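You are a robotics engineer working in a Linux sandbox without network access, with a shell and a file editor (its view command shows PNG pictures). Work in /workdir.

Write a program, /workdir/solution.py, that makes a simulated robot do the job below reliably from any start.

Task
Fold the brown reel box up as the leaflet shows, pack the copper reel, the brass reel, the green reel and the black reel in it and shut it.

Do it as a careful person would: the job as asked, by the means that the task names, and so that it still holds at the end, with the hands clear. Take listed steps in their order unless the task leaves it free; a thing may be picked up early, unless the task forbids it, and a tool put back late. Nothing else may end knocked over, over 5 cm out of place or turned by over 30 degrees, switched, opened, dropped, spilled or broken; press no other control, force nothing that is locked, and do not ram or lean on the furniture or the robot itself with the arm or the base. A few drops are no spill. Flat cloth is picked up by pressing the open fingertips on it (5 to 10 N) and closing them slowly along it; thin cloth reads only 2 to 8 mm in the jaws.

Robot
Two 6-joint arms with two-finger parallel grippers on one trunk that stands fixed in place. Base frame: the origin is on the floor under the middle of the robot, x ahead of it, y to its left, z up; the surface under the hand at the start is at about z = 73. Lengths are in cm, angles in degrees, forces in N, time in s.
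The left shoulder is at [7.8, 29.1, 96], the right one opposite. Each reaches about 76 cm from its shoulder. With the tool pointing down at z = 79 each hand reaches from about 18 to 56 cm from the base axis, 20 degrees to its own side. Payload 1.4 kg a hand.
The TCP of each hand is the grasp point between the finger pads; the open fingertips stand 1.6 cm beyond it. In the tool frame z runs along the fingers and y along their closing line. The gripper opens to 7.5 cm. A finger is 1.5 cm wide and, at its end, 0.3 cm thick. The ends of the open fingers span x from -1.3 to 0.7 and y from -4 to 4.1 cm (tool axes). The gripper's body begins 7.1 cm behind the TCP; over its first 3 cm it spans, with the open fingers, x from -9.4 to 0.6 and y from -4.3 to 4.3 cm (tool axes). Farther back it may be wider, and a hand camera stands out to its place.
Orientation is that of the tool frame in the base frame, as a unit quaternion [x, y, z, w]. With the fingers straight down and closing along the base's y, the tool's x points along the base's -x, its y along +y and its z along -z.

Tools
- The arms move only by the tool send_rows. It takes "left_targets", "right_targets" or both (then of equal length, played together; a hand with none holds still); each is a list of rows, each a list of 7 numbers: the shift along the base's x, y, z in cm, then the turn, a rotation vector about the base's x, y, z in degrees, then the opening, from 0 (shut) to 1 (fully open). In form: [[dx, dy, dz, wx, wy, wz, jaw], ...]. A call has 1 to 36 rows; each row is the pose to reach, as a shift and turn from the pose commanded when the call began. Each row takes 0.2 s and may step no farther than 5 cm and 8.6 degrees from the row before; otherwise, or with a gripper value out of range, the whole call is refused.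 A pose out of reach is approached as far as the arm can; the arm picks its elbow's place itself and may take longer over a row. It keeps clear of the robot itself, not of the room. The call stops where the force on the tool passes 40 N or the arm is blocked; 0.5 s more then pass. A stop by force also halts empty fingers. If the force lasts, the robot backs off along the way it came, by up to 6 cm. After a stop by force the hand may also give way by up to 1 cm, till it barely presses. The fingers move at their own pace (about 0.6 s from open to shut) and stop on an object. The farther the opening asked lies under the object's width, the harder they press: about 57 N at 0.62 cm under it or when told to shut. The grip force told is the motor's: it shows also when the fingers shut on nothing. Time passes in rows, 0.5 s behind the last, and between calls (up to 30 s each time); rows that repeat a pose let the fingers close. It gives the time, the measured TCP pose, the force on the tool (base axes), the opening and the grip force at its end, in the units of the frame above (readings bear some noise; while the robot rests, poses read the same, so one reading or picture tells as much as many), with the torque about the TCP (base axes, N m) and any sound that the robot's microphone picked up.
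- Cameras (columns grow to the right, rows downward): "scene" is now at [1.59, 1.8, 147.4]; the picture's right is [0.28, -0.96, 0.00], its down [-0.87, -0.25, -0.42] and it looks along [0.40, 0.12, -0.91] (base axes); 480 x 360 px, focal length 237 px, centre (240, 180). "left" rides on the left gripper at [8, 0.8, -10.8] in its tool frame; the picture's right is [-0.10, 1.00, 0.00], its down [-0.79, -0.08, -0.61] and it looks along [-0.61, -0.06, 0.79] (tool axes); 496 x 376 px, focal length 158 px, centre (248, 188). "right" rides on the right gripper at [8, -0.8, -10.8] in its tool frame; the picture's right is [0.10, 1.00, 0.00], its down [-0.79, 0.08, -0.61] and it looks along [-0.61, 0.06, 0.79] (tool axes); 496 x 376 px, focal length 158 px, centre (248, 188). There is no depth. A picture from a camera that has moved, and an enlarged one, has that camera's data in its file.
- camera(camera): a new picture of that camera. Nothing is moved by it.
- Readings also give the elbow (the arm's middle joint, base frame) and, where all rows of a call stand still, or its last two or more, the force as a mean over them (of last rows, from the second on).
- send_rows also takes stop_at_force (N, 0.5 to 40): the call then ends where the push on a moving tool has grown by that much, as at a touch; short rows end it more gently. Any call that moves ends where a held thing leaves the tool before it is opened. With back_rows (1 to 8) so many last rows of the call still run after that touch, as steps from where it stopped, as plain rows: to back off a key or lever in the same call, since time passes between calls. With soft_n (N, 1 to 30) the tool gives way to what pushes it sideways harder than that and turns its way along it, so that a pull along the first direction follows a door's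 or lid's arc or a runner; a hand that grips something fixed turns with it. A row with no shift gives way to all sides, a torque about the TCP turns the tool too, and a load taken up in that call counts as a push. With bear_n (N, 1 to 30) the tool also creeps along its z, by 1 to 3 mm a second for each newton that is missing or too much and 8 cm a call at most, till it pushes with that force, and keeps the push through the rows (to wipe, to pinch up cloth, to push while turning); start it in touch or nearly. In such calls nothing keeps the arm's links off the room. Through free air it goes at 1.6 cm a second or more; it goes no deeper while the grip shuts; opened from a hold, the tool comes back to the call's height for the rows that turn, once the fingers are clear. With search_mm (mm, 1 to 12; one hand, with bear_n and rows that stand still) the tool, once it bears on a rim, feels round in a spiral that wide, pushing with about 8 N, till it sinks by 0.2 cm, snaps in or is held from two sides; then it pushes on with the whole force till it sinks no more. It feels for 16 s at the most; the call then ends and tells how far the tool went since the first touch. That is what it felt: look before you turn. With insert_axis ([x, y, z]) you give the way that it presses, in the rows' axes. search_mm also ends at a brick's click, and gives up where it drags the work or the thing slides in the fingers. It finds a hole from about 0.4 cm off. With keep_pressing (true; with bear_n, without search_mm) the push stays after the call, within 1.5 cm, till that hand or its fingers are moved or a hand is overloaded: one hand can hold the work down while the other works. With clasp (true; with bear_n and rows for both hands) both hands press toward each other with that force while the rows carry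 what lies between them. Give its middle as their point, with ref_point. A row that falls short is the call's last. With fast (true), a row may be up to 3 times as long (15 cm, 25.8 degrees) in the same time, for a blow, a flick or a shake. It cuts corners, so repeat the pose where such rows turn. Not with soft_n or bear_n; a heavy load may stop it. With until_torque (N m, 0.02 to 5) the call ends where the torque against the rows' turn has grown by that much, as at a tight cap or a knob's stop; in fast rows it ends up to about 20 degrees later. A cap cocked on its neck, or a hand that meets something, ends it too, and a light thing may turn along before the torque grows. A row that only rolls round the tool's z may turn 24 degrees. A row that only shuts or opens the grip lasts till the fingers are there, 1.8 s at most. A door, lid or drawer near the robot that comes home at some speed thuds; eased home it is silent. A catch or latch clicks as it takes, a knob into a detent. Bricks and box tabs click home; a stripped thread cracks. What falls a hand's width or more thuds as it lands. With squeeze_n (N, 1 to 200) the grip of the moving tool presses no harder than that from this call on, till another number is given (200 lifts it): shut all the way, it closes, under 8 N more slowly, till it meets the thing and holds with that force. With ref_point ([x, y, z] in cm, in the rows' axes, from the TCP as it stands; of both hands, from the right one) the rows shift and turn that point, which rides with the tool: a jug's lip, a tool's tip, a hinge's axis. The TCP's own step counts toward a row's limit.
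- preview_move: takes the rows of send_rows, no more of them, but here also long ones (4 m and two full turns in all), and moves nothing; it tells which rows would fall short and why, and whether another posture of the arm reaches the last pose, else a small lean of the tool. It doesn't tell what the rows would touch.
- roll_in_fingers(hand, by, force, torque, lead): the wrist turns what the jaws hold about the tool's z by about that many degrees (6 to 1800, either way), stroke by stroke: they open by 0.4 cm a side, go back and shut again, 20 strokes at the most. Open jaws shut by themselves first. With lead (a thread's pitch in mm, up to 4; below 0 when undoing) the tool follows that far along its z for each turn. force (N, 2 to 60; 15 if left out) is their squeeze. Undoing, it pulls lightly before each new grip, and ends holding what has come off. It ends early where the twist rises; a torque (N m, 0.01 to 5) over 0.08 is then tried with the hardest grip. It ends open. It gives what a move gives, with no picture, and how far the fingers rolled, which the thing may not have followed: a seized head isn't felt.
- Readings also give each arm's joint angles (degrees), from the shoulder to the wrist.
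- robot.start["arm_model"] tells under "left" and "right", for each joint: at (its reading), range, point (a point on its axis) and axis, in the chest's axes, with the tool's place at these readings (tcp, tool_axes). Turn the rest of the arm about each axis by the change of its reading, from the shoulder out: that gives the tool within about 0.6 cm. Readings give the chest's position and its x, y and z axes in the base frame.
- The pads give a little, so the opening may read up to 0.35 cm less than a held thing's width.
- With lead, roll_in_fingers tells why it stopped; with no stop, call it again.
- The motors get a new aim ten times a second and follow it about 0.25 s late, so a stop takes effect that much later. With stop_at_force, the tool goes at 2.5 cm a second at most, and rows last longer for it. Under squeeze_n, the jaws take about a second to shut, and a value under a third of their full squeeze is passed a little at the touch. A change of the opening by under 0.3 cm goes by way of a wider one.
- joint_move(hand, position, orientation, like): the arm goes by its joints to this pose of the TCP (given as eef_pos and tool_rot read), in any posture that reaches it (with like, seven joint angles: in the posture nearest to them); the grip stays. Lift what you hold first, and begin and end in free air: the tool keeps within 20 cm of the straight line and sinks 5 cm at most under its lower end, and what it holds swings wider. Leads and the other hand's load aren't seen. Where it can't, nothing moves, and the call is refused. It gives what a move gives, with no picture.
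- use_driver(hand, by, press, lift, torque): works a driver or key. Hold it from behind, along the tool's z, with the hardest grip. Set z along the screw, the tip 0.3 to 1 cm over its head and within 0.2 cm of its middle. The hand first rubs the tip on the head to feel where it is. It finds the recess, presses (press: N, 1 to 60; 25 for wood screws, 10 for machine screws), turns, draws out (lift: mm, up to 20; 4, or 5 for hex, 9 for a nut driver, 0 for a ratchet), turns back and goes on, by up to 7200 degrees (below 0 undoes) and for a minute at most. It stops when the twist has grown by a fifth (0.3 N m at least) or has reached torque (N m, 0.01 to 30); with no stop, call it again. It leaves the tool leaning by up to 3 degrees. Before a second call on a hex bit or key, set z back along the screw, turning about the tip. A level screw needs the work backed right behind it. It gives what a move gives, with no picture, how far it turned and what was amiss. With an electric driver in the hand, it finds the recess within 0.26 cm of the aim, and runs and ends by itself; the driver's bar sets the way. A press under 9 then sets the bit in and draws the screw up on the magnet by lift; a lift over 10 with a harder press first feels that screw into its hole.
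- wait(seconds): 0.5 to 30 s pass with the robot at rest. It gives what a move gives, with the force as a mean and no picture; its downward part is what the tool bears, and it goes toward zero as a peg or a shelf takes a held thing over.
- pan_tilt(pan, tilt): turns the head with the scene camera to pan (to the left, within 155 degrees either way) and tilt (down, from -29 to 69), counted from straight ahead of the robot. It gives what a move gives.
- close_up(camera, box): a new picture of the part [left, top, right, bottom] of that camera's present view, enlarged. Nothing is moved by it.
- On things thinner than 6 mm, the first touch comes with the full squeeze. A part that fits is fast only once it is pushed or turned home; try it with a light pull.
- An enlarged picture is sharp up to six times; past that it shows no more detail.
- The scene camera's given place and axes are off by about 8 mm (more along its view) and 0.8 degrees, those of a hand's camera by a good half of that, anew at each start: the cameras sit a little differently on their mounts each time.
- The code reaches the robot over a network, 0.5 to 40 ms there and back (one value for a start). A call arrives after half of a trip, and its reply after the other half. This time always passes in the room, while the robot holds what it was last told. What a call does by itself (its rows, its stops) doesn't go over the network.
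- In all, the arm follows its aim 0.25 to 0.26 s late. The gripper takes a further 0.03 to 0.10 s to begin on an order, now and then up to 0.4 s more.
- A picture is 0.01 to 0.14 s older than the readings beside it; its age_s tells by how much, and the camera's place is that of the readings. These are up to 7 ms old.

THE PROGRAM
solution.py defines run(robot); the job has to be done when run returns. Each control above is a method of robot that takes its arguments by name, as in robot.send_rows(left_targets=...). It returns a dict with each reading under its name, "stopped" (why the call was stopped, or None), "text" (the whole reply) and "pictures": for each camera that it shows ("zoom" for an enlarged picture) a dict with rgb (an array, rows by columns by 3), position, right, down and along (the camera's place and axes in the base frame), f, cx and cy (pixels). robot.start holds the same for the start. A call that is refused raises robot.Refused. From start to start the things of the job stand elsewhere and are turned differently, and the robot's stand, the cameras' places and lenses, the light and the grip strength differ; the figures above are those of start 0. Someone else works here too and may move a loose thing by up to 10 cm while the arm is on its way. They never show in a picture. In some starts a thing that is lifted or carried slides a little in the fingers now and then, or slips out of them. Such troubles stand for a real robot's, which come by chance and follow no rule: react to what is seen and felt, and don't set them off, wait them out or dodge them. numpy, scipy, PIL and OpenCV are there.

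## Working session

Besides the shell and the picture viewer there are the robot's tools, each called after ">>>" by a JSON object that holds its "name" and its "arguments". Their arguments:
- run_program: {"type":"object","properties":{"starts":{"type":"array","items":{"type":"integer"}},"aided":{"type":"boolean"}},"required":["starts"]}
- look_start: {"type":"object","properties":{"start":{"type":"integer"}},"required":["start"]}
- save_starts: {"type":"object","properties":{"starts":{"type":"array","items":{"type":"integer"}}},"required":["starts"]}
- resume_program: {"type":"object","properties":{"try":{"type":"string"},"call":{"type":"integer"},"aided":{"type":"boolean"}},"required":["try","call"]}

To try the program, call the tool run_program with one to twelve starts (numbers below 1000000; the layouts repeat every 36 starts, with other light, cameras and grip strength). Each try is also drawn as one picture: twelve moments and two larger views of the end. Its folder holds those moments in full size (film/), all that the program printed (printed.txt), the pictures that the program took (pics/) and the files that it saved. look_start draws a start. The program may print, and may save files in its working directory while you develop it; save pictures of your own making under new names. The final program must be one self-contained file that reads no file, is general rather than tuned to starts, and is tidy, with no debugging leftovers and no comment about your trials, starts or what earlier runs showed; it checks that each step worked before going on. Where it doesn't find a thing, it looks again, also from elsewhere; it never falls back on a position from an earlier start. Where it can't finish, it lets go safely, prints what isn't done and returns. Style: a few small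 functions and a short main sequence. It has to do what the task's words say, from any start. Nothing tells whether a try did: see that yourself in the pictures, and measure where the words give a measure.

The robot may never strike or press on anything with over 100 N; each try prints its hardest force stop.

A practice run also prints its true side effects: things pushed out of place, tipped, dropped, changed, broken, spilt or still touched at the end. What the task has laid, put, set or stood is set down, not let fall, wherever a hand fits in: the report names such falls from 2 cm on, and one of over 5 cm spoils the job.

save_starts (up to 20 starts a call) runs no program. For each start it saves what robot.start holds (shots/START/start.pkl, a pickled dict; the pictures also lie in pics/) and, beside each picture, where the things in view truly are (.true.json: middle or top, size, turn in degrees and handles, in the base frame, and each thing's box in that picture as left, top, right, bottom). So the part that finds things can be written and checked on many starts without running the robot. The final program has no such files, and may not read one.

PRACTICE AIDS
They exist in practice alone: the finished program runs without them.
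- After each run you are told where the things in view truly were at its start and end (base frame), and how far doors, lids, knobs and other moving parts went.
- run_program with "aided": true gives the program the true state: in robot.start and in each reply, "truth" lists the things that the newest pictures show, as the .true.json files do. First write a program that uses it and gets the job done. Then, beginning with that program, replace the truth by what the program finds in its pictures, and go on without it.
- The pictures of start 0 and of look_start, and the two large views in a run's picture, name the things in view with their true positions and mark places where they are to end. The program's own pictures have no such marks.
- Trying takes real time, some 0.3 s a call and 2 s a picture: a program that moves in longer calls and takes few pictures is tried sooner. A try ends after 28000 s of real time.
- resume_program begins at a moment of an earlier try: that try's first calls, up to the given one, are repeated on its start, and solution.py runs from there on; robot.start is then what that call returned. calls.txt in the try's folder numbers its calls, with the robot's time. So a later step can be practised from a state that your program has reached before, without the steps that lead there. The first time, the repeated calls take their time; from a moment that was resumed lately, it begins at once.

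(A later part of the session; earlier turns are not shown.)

>>> {"name": "run_program", "arguments": {"starts": [12,20,29,33], "aided": true}}

```text
start 12: the program ran to its end; ended at 202 s after 135 calls; force stops 0; side effects: none; picture: runs/050_start12/film.png
truly, at the start (base frame, cm): brown reel box middle [43.1, 6.1, 73.1], turned 70.0 degrees; copper reel middle [41.2, -28.1, 74.0], turned 94.0 degrees; brown reel box inside top [42.9, 6.1, 73.3], turned 70.0 degrees; brass reel middle [37.8, 29.2, 74.0], turned 169.0 degrees; green reel middle [43.8, -15.9, 74.0], turned 38.0 degrees; black reel middle [53.9, 24.6, 74.0], turned 78.0 degrees; brown reel box right lid wing middle [29.5, 22.2, 73.1], turned to 0.0 degrees (shut 90.0, open 0.0); brown reel box right back ear middle [38.4, 20.2, 73.1], turned to 0.0 degrees (shut 90.0, open 0.0); brown reel box left back ear middle [30.5, -1.8, 73.1], turned to 0.0 degrees (shut 90.0, open 0.0); brown reel box left side middle [39.1, -5.0, 73.1], turned to 0.0 degrees (shut 90.0, open 0.0); brown reel box lid middle [26.2, 12.1, 73.1], turned to -0.0 degrees (shut 90.0, open 0.0); brown reel box back wall middle [34.4, 9.2, 73.1], turned to -0.0 degrees (shut 90.0, open 0.0); brown reel box right side middle [47.1, 17.1, 73.1], turned to -0.0 degrees (shut 90.0, open 0.0); brown reel box left lid wing middle [22.4, 2.3, 73.1], turned to 0.0 degrees (shut 90.0, open 0.0); brown reel box left front ear middle [47.8, -8.1, 73.1], turned to -0.0 degrees (shut 90.0, open 0.0); brown reel box lid flap middle [18.5, 14.9, 73.1], turned to -0.0 degrees (shut 90.0, open 0.0)
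truly, at the end (base frame, cm): brown reel box middle [33.8, 4.1, 73.2], turned -89.0 degrees; copper reel middle [41.2, -28.1, 74.0], turned 94.0 degrees; brown reel box inside top [34.0, 4.1, 73.3], turned -89.0 degrees; brass reel middle [51.2, 30.7, 74.0], turned 154.0 degrees; green reel middle [48.2, -23.1, 74.0], turned 38.0 degrees; black reel middle [62.5, 25.0, 74.0], turned 108.0 degrees; brown reel box right side middle [34.0, -7.5, 73.9], turned to 16.0 degrees (shut 90.0, open 0.0); brown reel box right front ear middle [24.7, -7.7, 73.9], turned to 0.1 degrees (shut 90.0, open 0.0); brown reel box right back ear middle [43.2, -7.4, 73.9], turned to 0.3 degrees (shut 90.0, open 0.0); brown reel box front wall middle [24.6, 3.9, 73.2], turned to 0.2 degrees (shut 90.0, open 0.0); brown reel box back wall middle [43.0, 4.2, 73.2], turned to -0.0 degrees (shut 90.0, open 0.0); brown reel box wall top middle [21.7, 3.9, 73.2], turned to 0.3 degrees (shut 90.0, open 0.0); brown reel box inner wall middle [18.8, 3.8, 73.2], turned to -0.0 degrees (shut 90.0, open 0.0); brown reel box right lid wing middle [52.2, -6.2, 73.2], turned to 0.3 degrees (shut 90.0, open 0.0); brown reel box lid middle [51.7, 4.4, 73.1], turned to 0.0 degrees (shut 90.0, open 0.0); brown reel box left side middle [33.6, 15.8, 73.5], turned to 7.3 degrees (shut 90.0, open 0.0)
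truly, parts that move: brown reel box right lid wing turns from 90 (shut) to 0 (open) degrees: 0 at the start, 0 to 0.3 on the way, 0.3 at the end; brown reel box right back ear turns from 90 (shut) to 0 (open) degrees: 0 at the start, 0 to 0.4 on the way, 0.3 at the end; brown reel box left back ear turns from 90 (shut) to 0 (open) degrees: 0 at the start, 0 to 0.3 on the way, 0.3 at the end; brown reel box left side turns from 90 (shut) to 0 (open) degrees: 0 at the start, 0 to 35.3 on the way, 7.3 at the end; brown reel box lid turns from 90 (shut) to 0 (open) degrees: -0 at the start, -0.1 to 0.1 on the way, 0 at the end; brown reel box back wall turns from 90 (shut) to 0 (open) degrees: -0 at the start, -0.1 to 0.1 on the way, -0 at the end; brown reel box right side turns from 90 (shut) to 0 (open) degrees: -0 at the start, -0.1 to 37.3 on the way, 16 at the end; brown reel box left lid wing turns from 90 (shut) to 0 (open) degrees: 0 at the start, 0 to 1.1 on the way, 1 at the end

start 20: the program ran to its end; ended at 106 s after 72 calls; force stops 0; side effects: none; picture: runs/050_start20/film.png
truly, at the start (base frame, cm): brown reel box middle [37.8, -14.6, 73.1], turned -115.0 degrees; copper reel middle [30.2, -41.1, 74.0], turned -97.0 degrees; brown reel box inside top [37.9, -14.6, 73.3], turned -115.0 degrees; brass reel middle [26.6, 11.9, 74.0], turned 171.0 degrees; green reel middle [36.5, -33.5, 74.0], turned -28.0 degrees; black reel middle [51.1, 7.6, 74.0], turned 12.0 degrees; brown reel box left front ear middle [34.4, 0.0, 73.1], turned to -0.0 degrees (shut 90.0, open 0.0); brown reel box inner wall middle [24.2, -8.1, 73.1], turned to -0.0 degrees (shut 90.0, open 0.0); brown reel box wall top middle [26.8, -9.4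, 73.1], turned to -0.0 degrees (shut 90.0, open 0.0); brown reel box front wall middle [29.4, -10.6, 73.1], turned to -0.0 degrees (shut 90.0, open 0.0); brown reel box right side middle [32.7, -25.2, 73.1], turned to 0.0 degrees (shut 90.0, open 0.0); brown reel box right back ear middle [41.0, -29.1, 73.1], turned to 0.0 degrees (shut 90.0, open 0.0); brown reel box left side middle [42.8, -4.0, 73.1], turned to 0.0 degrees (shut 90.0, open 0.0); brown reel box right front ear middle [24.4, -21.2, 73.1], turned to -0.0 degrees (shut 90.0, open 0.0); brown reel box back wall middle [46.1, -18.5, 73.1], turned to -0.0 degrees (shut 90.0, open 0.0); brown reel box right lid wing middle [49.7, -32.0, 73.1], turned to 0.0 degrees (shut 90.0, open 0.0)
truly, at the end (base frame, cm): brown reel box middle [34.0, -4.7, 73.2], turned -90.0 degrees; copper reel middle [30.2, -41.1, 74.0], turned -97.0 degrees; brown reel box inside top [34.1, -4.7, 73.3], turned -90.0 degrees; brass reel middle [32.9, 17.0, 74.0], turned -128.0 degrees; green reel middle [36.5, -33.5, 74.0], turned -28.0 degrees; black reel middle [51.3, 15.6, 74.0], turned 12.0 degrees; brown reel box right side middle [33.9, -16.4, 73.5], turned to 7.3 degrees (shut 90.0, open 0.0); brown reel box right front ear middle [24.6, -16.3, 73.5], turned to 0.2 degrees (shut 90.0, open 0.0); brown reel box right back ear middle [43.0, -16.5, 73.5], turned to 0.3 degrees (shut 90.0, open 0.0); brown reel box front wall middle [24.7, -4.7, 73.2], turned to 0.1 degrees (shut 90.0, open 0.0); brown reel box back wall middle [43.2, -4.8, 73.2], turned to 0.0 degrees (shut 90.0, open 0.0); brown reel box wall top middle [21.8, -4.6, 73.2], turned to 0.0 degrees (shut 90.0, open 0.0); brown reel box inner wall middle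 [19.0, -4.6, 73.2], turned to 0.0 degrees (shut 90.0, open 0.0); brown reel box right lid wing middle [52.1, -15.5, 73.2], turned to 0.1 degrees (shut 90.0, open 0.0); brown reel box lid middle [51.9, -4.9, 73.2], turned to -0.1 degrees (shut 90.0, open 0.0); brown reel box left side middle [34.0, 7.0, 73.5], turned to 8.7 degrees (shut 90.0, open 0.0)
truly, parts that move: brown reel box left front ear turns from 90 (shut) to 0 (open) degrees: -0 at the start, -0 to 0.2 on the way, 0.2 at the end; brown reel box inner wall turns from 90 (shut) to 0 (open) degrees: -0 at the start, -0 to -0 on the way, 0 at the end; brown reel box wall top turns from 90 (shut) to 0 (open) degrees: -0 at the start, -0 to -0 on the way, 0 at the end; brown reel box front wall turns from 90 (shut) to 0 (open) degrees: -0 at the start, -0 to 0.3 on the way, 0.1 at the end; brown reel box right side turns from 90 (shut) to 0 (open) degrees: 0 at the start, 0 to 7.6 on the way, 7.3 at the end; brown reel box right back ear turns from 90 (shut) to 0 (open) degrees: 0 at the start, 0 to 0.3 on the way, 0.3 at the end; brown reel box left side turns from 90 (shut) to 0 (open) degrees: 0 at the start, -0.1 to 31.4 on the way, 8.7 at the end; brown reel box right front ear turns from 90 (shut) to 0 (open) degrees: -0 at the start, -0 to 0.3 on the way, 0.2 at the end

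start 29: the program ran to its end; ended at 116 s after 78 calls; force stops 0; side effects: none; picture: runs/050_start29/film.png
truly, at the start (base frame, cm): brown reel box middle [30.9, -12.8, 73.1], turned -82.0 degrees; copper reel middle [21.6, -33.0, 74.0], turned -81.0 degrees; brown reel box inside top [31.1, -12.7, 73.3], turned -82.0 degrees; brass reel middle [51.9, 12.5, 74.0], turned 102.0 degrees; green reel middle [42.2, -32.8, 74.0], turned 31.0 degrees; black reel middle [43.2, 13.9, 74.0], turned -96.0 degrees; brown reel box left side middle [29.3, -1.1, 73.1], turned to 0.0 degrees (shut 90.0, open 0.0); brown reel box left front ear middle [20.2, -2.4, 73.1], turned to -0.0 degrees (shut 90.0, open 0.0); brown reel box left back ear middle [38.4, 0.1, 73.1], turned to 0.0 degrees (shut 90.0, open 0.0); brown reel box front wall middle [21.8, -14.0, 73.1], turned to -0.0 degrees (shut 90.0, open 0.0); brown reel box right side middle [32.5, -24.4, 73.1], turned to 0.0 degrees (shut 90.0, open 0.0); brown reel box back wall middle [40.1, -11.5, 73.1], turned to -0.0 degrees (shut 90.0, open 0.0); brown reel box wall top middle [18.9, -14.4, 73.1], turned to -0.0 degrees (shut 90.0, open 0.0); brown reel box right front ear middle [23.3, -25.6, 73.1], turned to -0.0 degrees (shut 90.0, open 0.0); brown reel box left lid wing middle [47.6, 0.2, 73.1], turned to 0.0 degrees (shut 90.0, open 0.0); brown reel box inner wall middle [16.1, -14.8, 73.1], turned to -0.0 degrees (shut 90.0, open 0.0)
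truly, at the end (base frame, cm): brown reel box middle [33.4, -5.9, 73.2], turned -91.0 degrees; copper reel middle [21.6, -33.0, 74.0], turned -81.0 degrees; brown reel box inside top [33.6, -5.9, 73.3], turned -91.0 degrees; brass reel middle [49.3, 20.0, 74.0], turned 102.0 degrees; green reel middle [42.2, -32.8, 74.0], turned 31.0 degrees; black reel middle [36.6, 17.0, 74.0], turned -97.0 degrees; brown reel box right side middle [33.3, -17.6, 73.6], turned to 10.2 degrees (shut 90.0, open 0.0); brown reel box right front ear middle [24.0, -17.5, 73.6], turned to 0.2 degrees (shut 90.0, open 0.0); brown reel box right back ear middle [42.4, -17.7, 73.6], turned to 0.3 degrees (shut 90.0, open 0.0); brown reel box front wall middle [24.2, -5.8, 73.2], turned to 0.2 degrees (shut 90.0, open 0.0); brown reel box wall top middle [21.3, -5.8, 73.2], turned to 0.0 degrees (shut 90.0, open 0.0); brown reel box back wall middle [42.6, -6.0, 73.2], turned to -0.0 degrees (shut 90.0, open 0.0); brown reel box inner wall middle [18.4, -5.7, 73.2], turned to 0.0 degrees (shut 90.0, open 0.0); brown reel box right lid wing middle [51.5, -16.8, 73.2], turned to 0.1 degrees (shut 90.0, open 0.0); brown reel box lid middle [51.3, -6.2, 73.2], turned to 0.0 degrees (shut 90.0, open 0.0); brown reel box left side middle [33.6, 5.8, 73.5], turned to 8.5 degrees (shut 90.0, open 0.0)
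truly, parts that move: brown reel box left side turns from 90 (shut) to 0 (open) degrees: 0 at the start, -0.1 to 31.6 on the way, 8.5 at the end; brown reel box left front ear turns from 90 (shut) to 0 (open) degrees: -0 at the start, -0 to 0.2 on the way, 0.2 at the end; brown reel box left back ear turns from 90 (shut) to 0 (open) degrees: 0 at the start, 0 to 0.4 on the way, 0.4 at the end; brown reel box front wall turns from 90 (shut) to 0 (open) degrees: -0 at the start, -0 to 0.2 on the way, 0.2 at the end; brown reel box right side turns from 90 (shut) to 0 (open) degrees: 0 at the start, 0 to 31.6 on the way, 10.2 at the end; brown reel box back wall turns from 90 (shut) to 0 (open) degrees: -0 at the start, -0 to 0.1 on the way, -0 at the end; brown reel box wall top turns from 90 (shut) to 0 (open) degrees: -0 at the start, -0 to -0 on the way, 0 at the end; brown reel box right front ear turns from 90 (shut) to 0 (open) degrees: -0 at the start, -0 to 0.2 on the way, 0.2 at the end

start 33: the program ran to its end; ended at 166 s after 110 calls; force stops 0; side effects: none; picture: runs/050_start33/film.png
truly, at the start (base frame, cm): brown reel box middle [44.4, 9.7, 73.1], turned -116.0 degrees; copper reel middle [32.9, -13.0, 74.0], turned 169.0 degrees; brown reel box inside top [44.6, 9.6, 73.3], turned -116.0 degrees; brass reel middle [50.4, 33.5, 74.0], turned 40.0 degrees; green reel middle [56.9, -15.3, 74.0], turned -157.0 degrees; black reel middle [35.4, 29.1, 74.0], turned 18.0 degrees; brown reel box inner wall middle [31.0, 16.3, 73.1], turned to -0.0 degrees (shut 90.0, open 0.0); brown reel box wall top middle [33.5, 15.0, 73.1], turned to -0.0 degrees (shut 90.0, open 0.0); brown reel box left front ear middle [41.2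, 24.3, 73.1], turned to -0.0 degrees (shut 90.0, open 0.0); brown reel box front wall middle [36.1, 13.7, 73.1], turned to -0.0 degrees (shut 90.0, open 0.0); wire guide middle [43.5, -52.5, 74.8], turned -90.0 degrees; clamp bar middle [36.5, -57.0, 73.6], turned 0.0 degrees; wire guide middle [43.5, -58.0, 74.8], turned -90.0 degrees; brown reel box left side middle [49.5, 20.2, 73.1], turned to 0.0 degrees (shut 90.0, open 0.0); brown reel box right front ear middle [31.0, 3.2, 73.1], turned to -0.0 degrees (shut 90.0, open 0.0); steel thumb nut middle [36.5, -65.5, 73.7], turned -90.0 degrees
truly, at the end (base frame, cm): brown reel box middle [34.2, 4.0, 73.1], turned -92.0 degrees; copper reel middle [29.4, -19.5, 74.0], turned -145.0 degrees; brown reel box inside top [34.3, 4.0, 73.3], turned -92.0 degrees; brass reel middle [50.4, 33.5, 74.0], turned 40.0 degrees; green reel middle [51.5, -20.0, 74.0], turned -156.0 degrees; black reel middle [35.4, 29.1, 74.0], turned 18.0 degrees; brown reel box right side middle [33.7, -7.6, 73.8], turned to 14.5 degrees (shut 90.0, open 0.0); brown reel box right front ear middle [24.5, -7.3, 73.8], turned to 0.2 degrees (shut 90.0, open 0.0); brown reel box right back ear middle [42.9, -8.0, 73.8], turned to 0.4 degrees (shut 90.0, open 0.0); brown reel box front wall middle [24.9, 4.4, 73.2], turned to 0.3 degrees (shut 90.0, open 0.0); brown reel box wall top middle [22.1, 4.5, 73.2], turned to -0.1 degrees (shut 90.0, open 0.0); brown reel box back wall middle [43.4, 3.6, 73.1], turned to 0.0 degrees (shut 90.0, open 0.0); brown reel box inner wall middle [19.2, 4.6, 73.2], turned to -0.0 degrees (shut 90.0, open 0.0); brown reel box right lid wing middle [51.9, -7.3, 73.2], turned to 0.1 degrees (shut 90.0, open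 0.0); brown reel box lid middle [52.1, 3.3, 73.1], turned to -0.0 degrees (shut 90.0, open 0.0); brown reel box left front ear middle [25.4, 16.0, 73.5], turned to 0.0 degrees (shut 90.0, open 0.0)
truly, parts that move: brown reel box inner wall turns from 90 (shut) to 0 (open) degrees: -0 at the start, -0 to -0 on the way, -0 at the end; brown reel box wall top turns from 90 (shut) to 0 (open) degrees: -0 at the start, -0.1 to -0 on the way, -0.1 at the end; brown reel box left front ear turns from 90 (shut) to 0 (open) degrees: -0 at the start, -0 to 0.1 on the way, 0 at the end; brown reel box front wall turns from 90 (shut) to 0 (open) degrees: -0 at the start, -0 to 0.3 on the way, 0.3 at the end; brown reel box left side turns from 90 (shut) to 0 (open) degrees: 0 at the start, 0 to 31.9 on the way, 6.7 at the end; brown reel box right front ear turns from 90 (shut) to 0 (open) degrees: -0 at the start, -0 to 0.3 on the way, 0.2 at the end; brown reel box right side turns from 90 (shut) to 0 (open) degrees: 0 at the start, -0.1 to 37.6 on the way, 14.5 at the end; brown reel box right back ear turns from 90 (shut) to 0 (open) degrees: 0 at the start, 0 to 0.5 on the way, 0.4 at the end
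```

```bash
cd /workdir; for r in runs/050_*; do echo $r; grep "start_side\|MISS\|slide_box.*box\|>>" $r/log.txt | sed 's/|. \(e[^ ]* \)*F[0-9] w7.[45][0-9]//; s/ t=[0-9]*//' | cut -c1-130; done
```

```text
runs/050_start12
#61 slide_box box(41.0,1.1,0.0;120/0) |l F12 w0.00 |r F8 w0.00 
#63 slide_box box(40.9,0.9,0.0;118/0) |l e-0.3,-0.8,0.2 F11 w0.00 |r e-0.7,0.0,0.0 F8 w0.00 
#67 slide_box box(39.1,-1.1,0.1;90/0) |l e-0.4,0.1,0.1 F11 w0.00 |r e0.4,-0.1,-0.0 F12 w0.00 
#69 slide_box box(39.0,-1.2,0.0;88/0) |l e-0.7,0.4,0.1 F13 w0.00 |r e0.5,-0.2,-0.0 F11 w0.00 
#73 slide_box box(37.6,-0.7,0.1;63/0) |l e-0.6,0.4,0.1 F11 w0.00 |r F9 w0.00 
#79 slide_box box(34.7,1.3,0.0;25/0) |l F12 w0.00 |r F7 w0.00 
#85 slide_box box(34.0,3.8,0.0;6/0) |l e-0.3,0.4,0.0 F11 w0.00 |r F9 w0.00 
#91 slide_box box(33.8,4.1,0.0;3/0) |l F11 w0.00 |r e-0.1,-0.4,-0.0 F10 w0.00 
#96 start_side |l F21 w7.42  
#97 start_side box(33.8,4.6,0.0;2/0) |l F21 w6.15/16 
#98 start_side LS=4 |l e-0.1,-1.0,-0.4 F17 w3.44 
#99 start_side box(33.7,5.4,0.0;1/0) |l e-0.0,-0.6,-0.2 F3 w1.53 
#100 start_side box(33.8,4.4,0.1;3/0) |l F3 w7.23 
!!! MISSED the edge has slipped off the finger
#107 start_side |l F21 w7.48  
#108 start_side box(33.8,4.8,0.0;2/0) |l F23 w6.21/16 
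#109 start_side LS=35 |l e-0.4,0.1,0.0 F19 w5.41/7 
#110 start_side LS=11 |l F2 w3.08 
#111 start_side box(34.3,3.1,0.1;5/0) |l F4 w7.36 
#114 slide_box box(33.8,3.5,0.0;2/0) LS=-0 |l e-0.5,0.3,0.0 F11 w0.00 |r F12 w0.02 
#119 start_side  |r e-0.3,-0.5,-0.2 F21 w7.34 
#120 start_side box(33.7,3.2,0.0;2/0) |r F21 w6.14/16 
#121 start_side RS=10 |r e-0.3,0.4,-0.6 F18 w3.29 
#122 start_side box(33.7,2.6,0.1;2/0) |r e-0.1,0.1,-0.4 F1 w0.00 
#123 start_side box(33.7,3.8,0.1;1/0) |r F4 w7.18 
!!! MISSED the edge has slipped off the finger
#130 start_side  |r F20 w7.41 
#131 start_side box(33.7,3.4,0.0;1/0) |r e-0.4,-0.0,-0.2 F21 w6.13/16 
#132 start_side box(33.8,3.8,0.0;1/0) RS=37 |r e-0.4,-0.3,-0.2 F16 w4.76/5 
#133 start_side RS=30 |r e-0.3,-0.6,0.3 F7 w3.93/9 
#134 start_side box(33.8,4.1,0.1;1/0) RS=16 |r F1 w7.39 
runs/050_start20
#49 slide_box box(34.2,-5.2,0.0;-2/0) |l F9 w0.00 |r F9 w0.02 
#55 slide_box box(33.6,-4.6,0.0;-1/0) |l F10 w0.00 |r e-0.4,0.1,-0.2 F10 w0.02 
#60 start_side |l F22 w7.36  
#61 start_side box(33.6,-4.1,0.0;-1/0) |l F22 w6.10/16 
#62 start_side LS=31 |l F23 w5.46/6 
#63 start_side box(33.6,-4.4,0.0;-1/0) LS=9 |l F3 w4.11 
#64 start_side box(33.7,-5.2,0.0;1/0)  
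#67 start_side  |r e-0.4,-0.1,-0.3 F17 w7.48 
#68 start_side box(33.7,-5.6,0.0;1/0) |r e-0.5,-0.0,-0.4 F18 w6.02/16 
#69 start_side box(33.8,-5.3,0.0;1/0) RS=8 |r e-0.2,-0.2,-0.4 F16 w4.69 
#70 start_side box(33.7,-5.6,0.0;1/0) |r F1 w1.53 
#71 start_side box(34.0,-4.7,0.1;0/0) |r F3 w7.24 
runs/050_start29
#49 slide_box box(33.4,-5.7,0.0;1/0) |l F7 w0.00 |r F10 w0.00 
#55 start_side |l F21 w7.33  
#56 start_side box(33.4,-5.4,0.0;1/0) |l e-0.4,-0.0,-0.1 F21 w6.16/15 
#57 start_side LS=2 |l e-0.1,-1.0,-0.5 F19 w3.13 
#58 start_side box(33.4,-4.6,0.0;0/0) |l e0.0,-0.7,-0.2 F7 w1.25 
#59 start_side box(33.4,-5.4,0.1;1/0)  
!!! MISSED the edge has slipped off the finger
#66 start_side |l e-0.4,0.1,-0.1 F21 w7.41  
#67 start_side box(33.4,-4.9,0.0;0/0) |l e-0.5,0.1,-0.1 F21 w6.11/17 
#68 start_side LS=32 |l F21 w5.29/5 
#69 start_side box(33.5,-5.3,0.1;1/0) LS=8 |l e-0.3,0.4,0.1 F2 w3.25 
#70 start_side box(33.3,-6.1,0.1;0/0)  
#73 start_side  |r e-0.4,-0.1,-0.1 F21 w7.48 
#74 start_side box(33.3,-6.6,0.0;0/0) |r e-0.5,0.0,-0.1 F21 w6.21/16 
#75 start_side RS=32 |r e-0.4,-0.2,-0.0 F16 w5.42/6 
#76 start_side RS=10 |r e-0.4,-0.3,-0.0 F3 w3.94 
#77 start_side box(33.4,-5.9,0.1;-1/0)  
runs/050_start33
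#37 slide_box box(34.2,4.7,0.0;-7/0) |l F8 w0.01 |r e-1.2,-0.8,-0.1 F9 w0.01 
#43 slide_box box(34.0,4.0,0.0;-2/0) |l F9 w0.01 |r e-0.4,-0.5,-0.2 F10 w0.01 
#48 start_side |l e-0.3,0.4,-0.1 F20 w7.40  
#49 start_side box(34.0,4.5,0.0;-2/0) |l e-0.4,0.1,-0.1 F20 w6.11/18 
#50 start_side box(34.0,4.2,0.0;-2/0) LS=5 |l e-0.2,-0.2,-0.4 F19 w4.01 
#51 start_side box(34.0,4.6,0.1;-3/0) |l F2 w1.43 
#52 start_side box(34.1,2.5,0.0;-2/0) |l F1 w7.21 
!!! MISSED the edge has slipped off the finger
#71 start_side |l e-0.5,0.1,-0.1 F20 w7.45  
#72 start_side box(34.1,2.9,0.0;-2/0) |l e-0.6,0.1,-0.1 F21 w6.01/18 
#73 start_side box(34.2,2.6,0.0;-2/0) LS=32 |l e-0.4,0.4,-0.2 F21 w4.71/18 
#74 start_side box(34.3,2.1,0.0;-1/0) LS=23 |l e-0.4,0.7,0.5 F7 w3.09/13 
#75 start_side LS=11  
#78 slide_box box(33.7,1.7,0.0;-1/0) LS=-0 |l F9 w0.00 |r e-0.9,0.0,-0.1 F9 w0.00 
#83 start_side  |r e-0.2,-0.4,-0.2 F20 w7.36 
#84 start_side box(33.6,1.2,0.0;0/0) |r F21 w5.94/19 
#85 start_side RS=3 |r e-0.1,0.1,-0.5 F16 w3.32 
#86 start_side |r e-0.1,0.2,-0.4 F4 w0.00 
#87 start_side box(33.9,3.3,0.1;-2/0) |r F2 w7.22 
!!! MISSED the edge has slipped off the finger
#94 start_side  |r F20 w7.46 
#95 start_side box(33.9,3.0,0.0;-2/0) |r e-0.4,-0.2,-0.2 F19 w5.94/18 
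#96 start_side RS=29 |r e-0.2,-0.5,-0.2 F18 w4.72/18 
#97 start_side box(34.0,3.5,0.0;-2/0) RS=9 |r e-0.3,-0.5,0.2 F2 w2.73 >>stopped in row 3 (right hand): the held thing left the too
!!! MISSED stopped in row 3 (right hand): the held thing left the tool; the commanded pose is now the measured one
#105 start_side  |r e-0.5,-0.2,-0.2 F19 w7.46 
#106 start_side box(34.0,3.0,0.0;-2/0) RS=10 |r e-0.6,-0.4,-0.2 F18 w5.45/12 
#107 start_side RS=38 |r e-0.4,-0.5,-0.2 F20 w4.66/20 
#108 start_side box(34.1,3.7,0.1;-2/0) RS=32 |r e-0.3,-0.5,0.6 F3 w3.42/5 
#109 start_side box(34.2,4.0,0.0;-2/0) RS=14  
```

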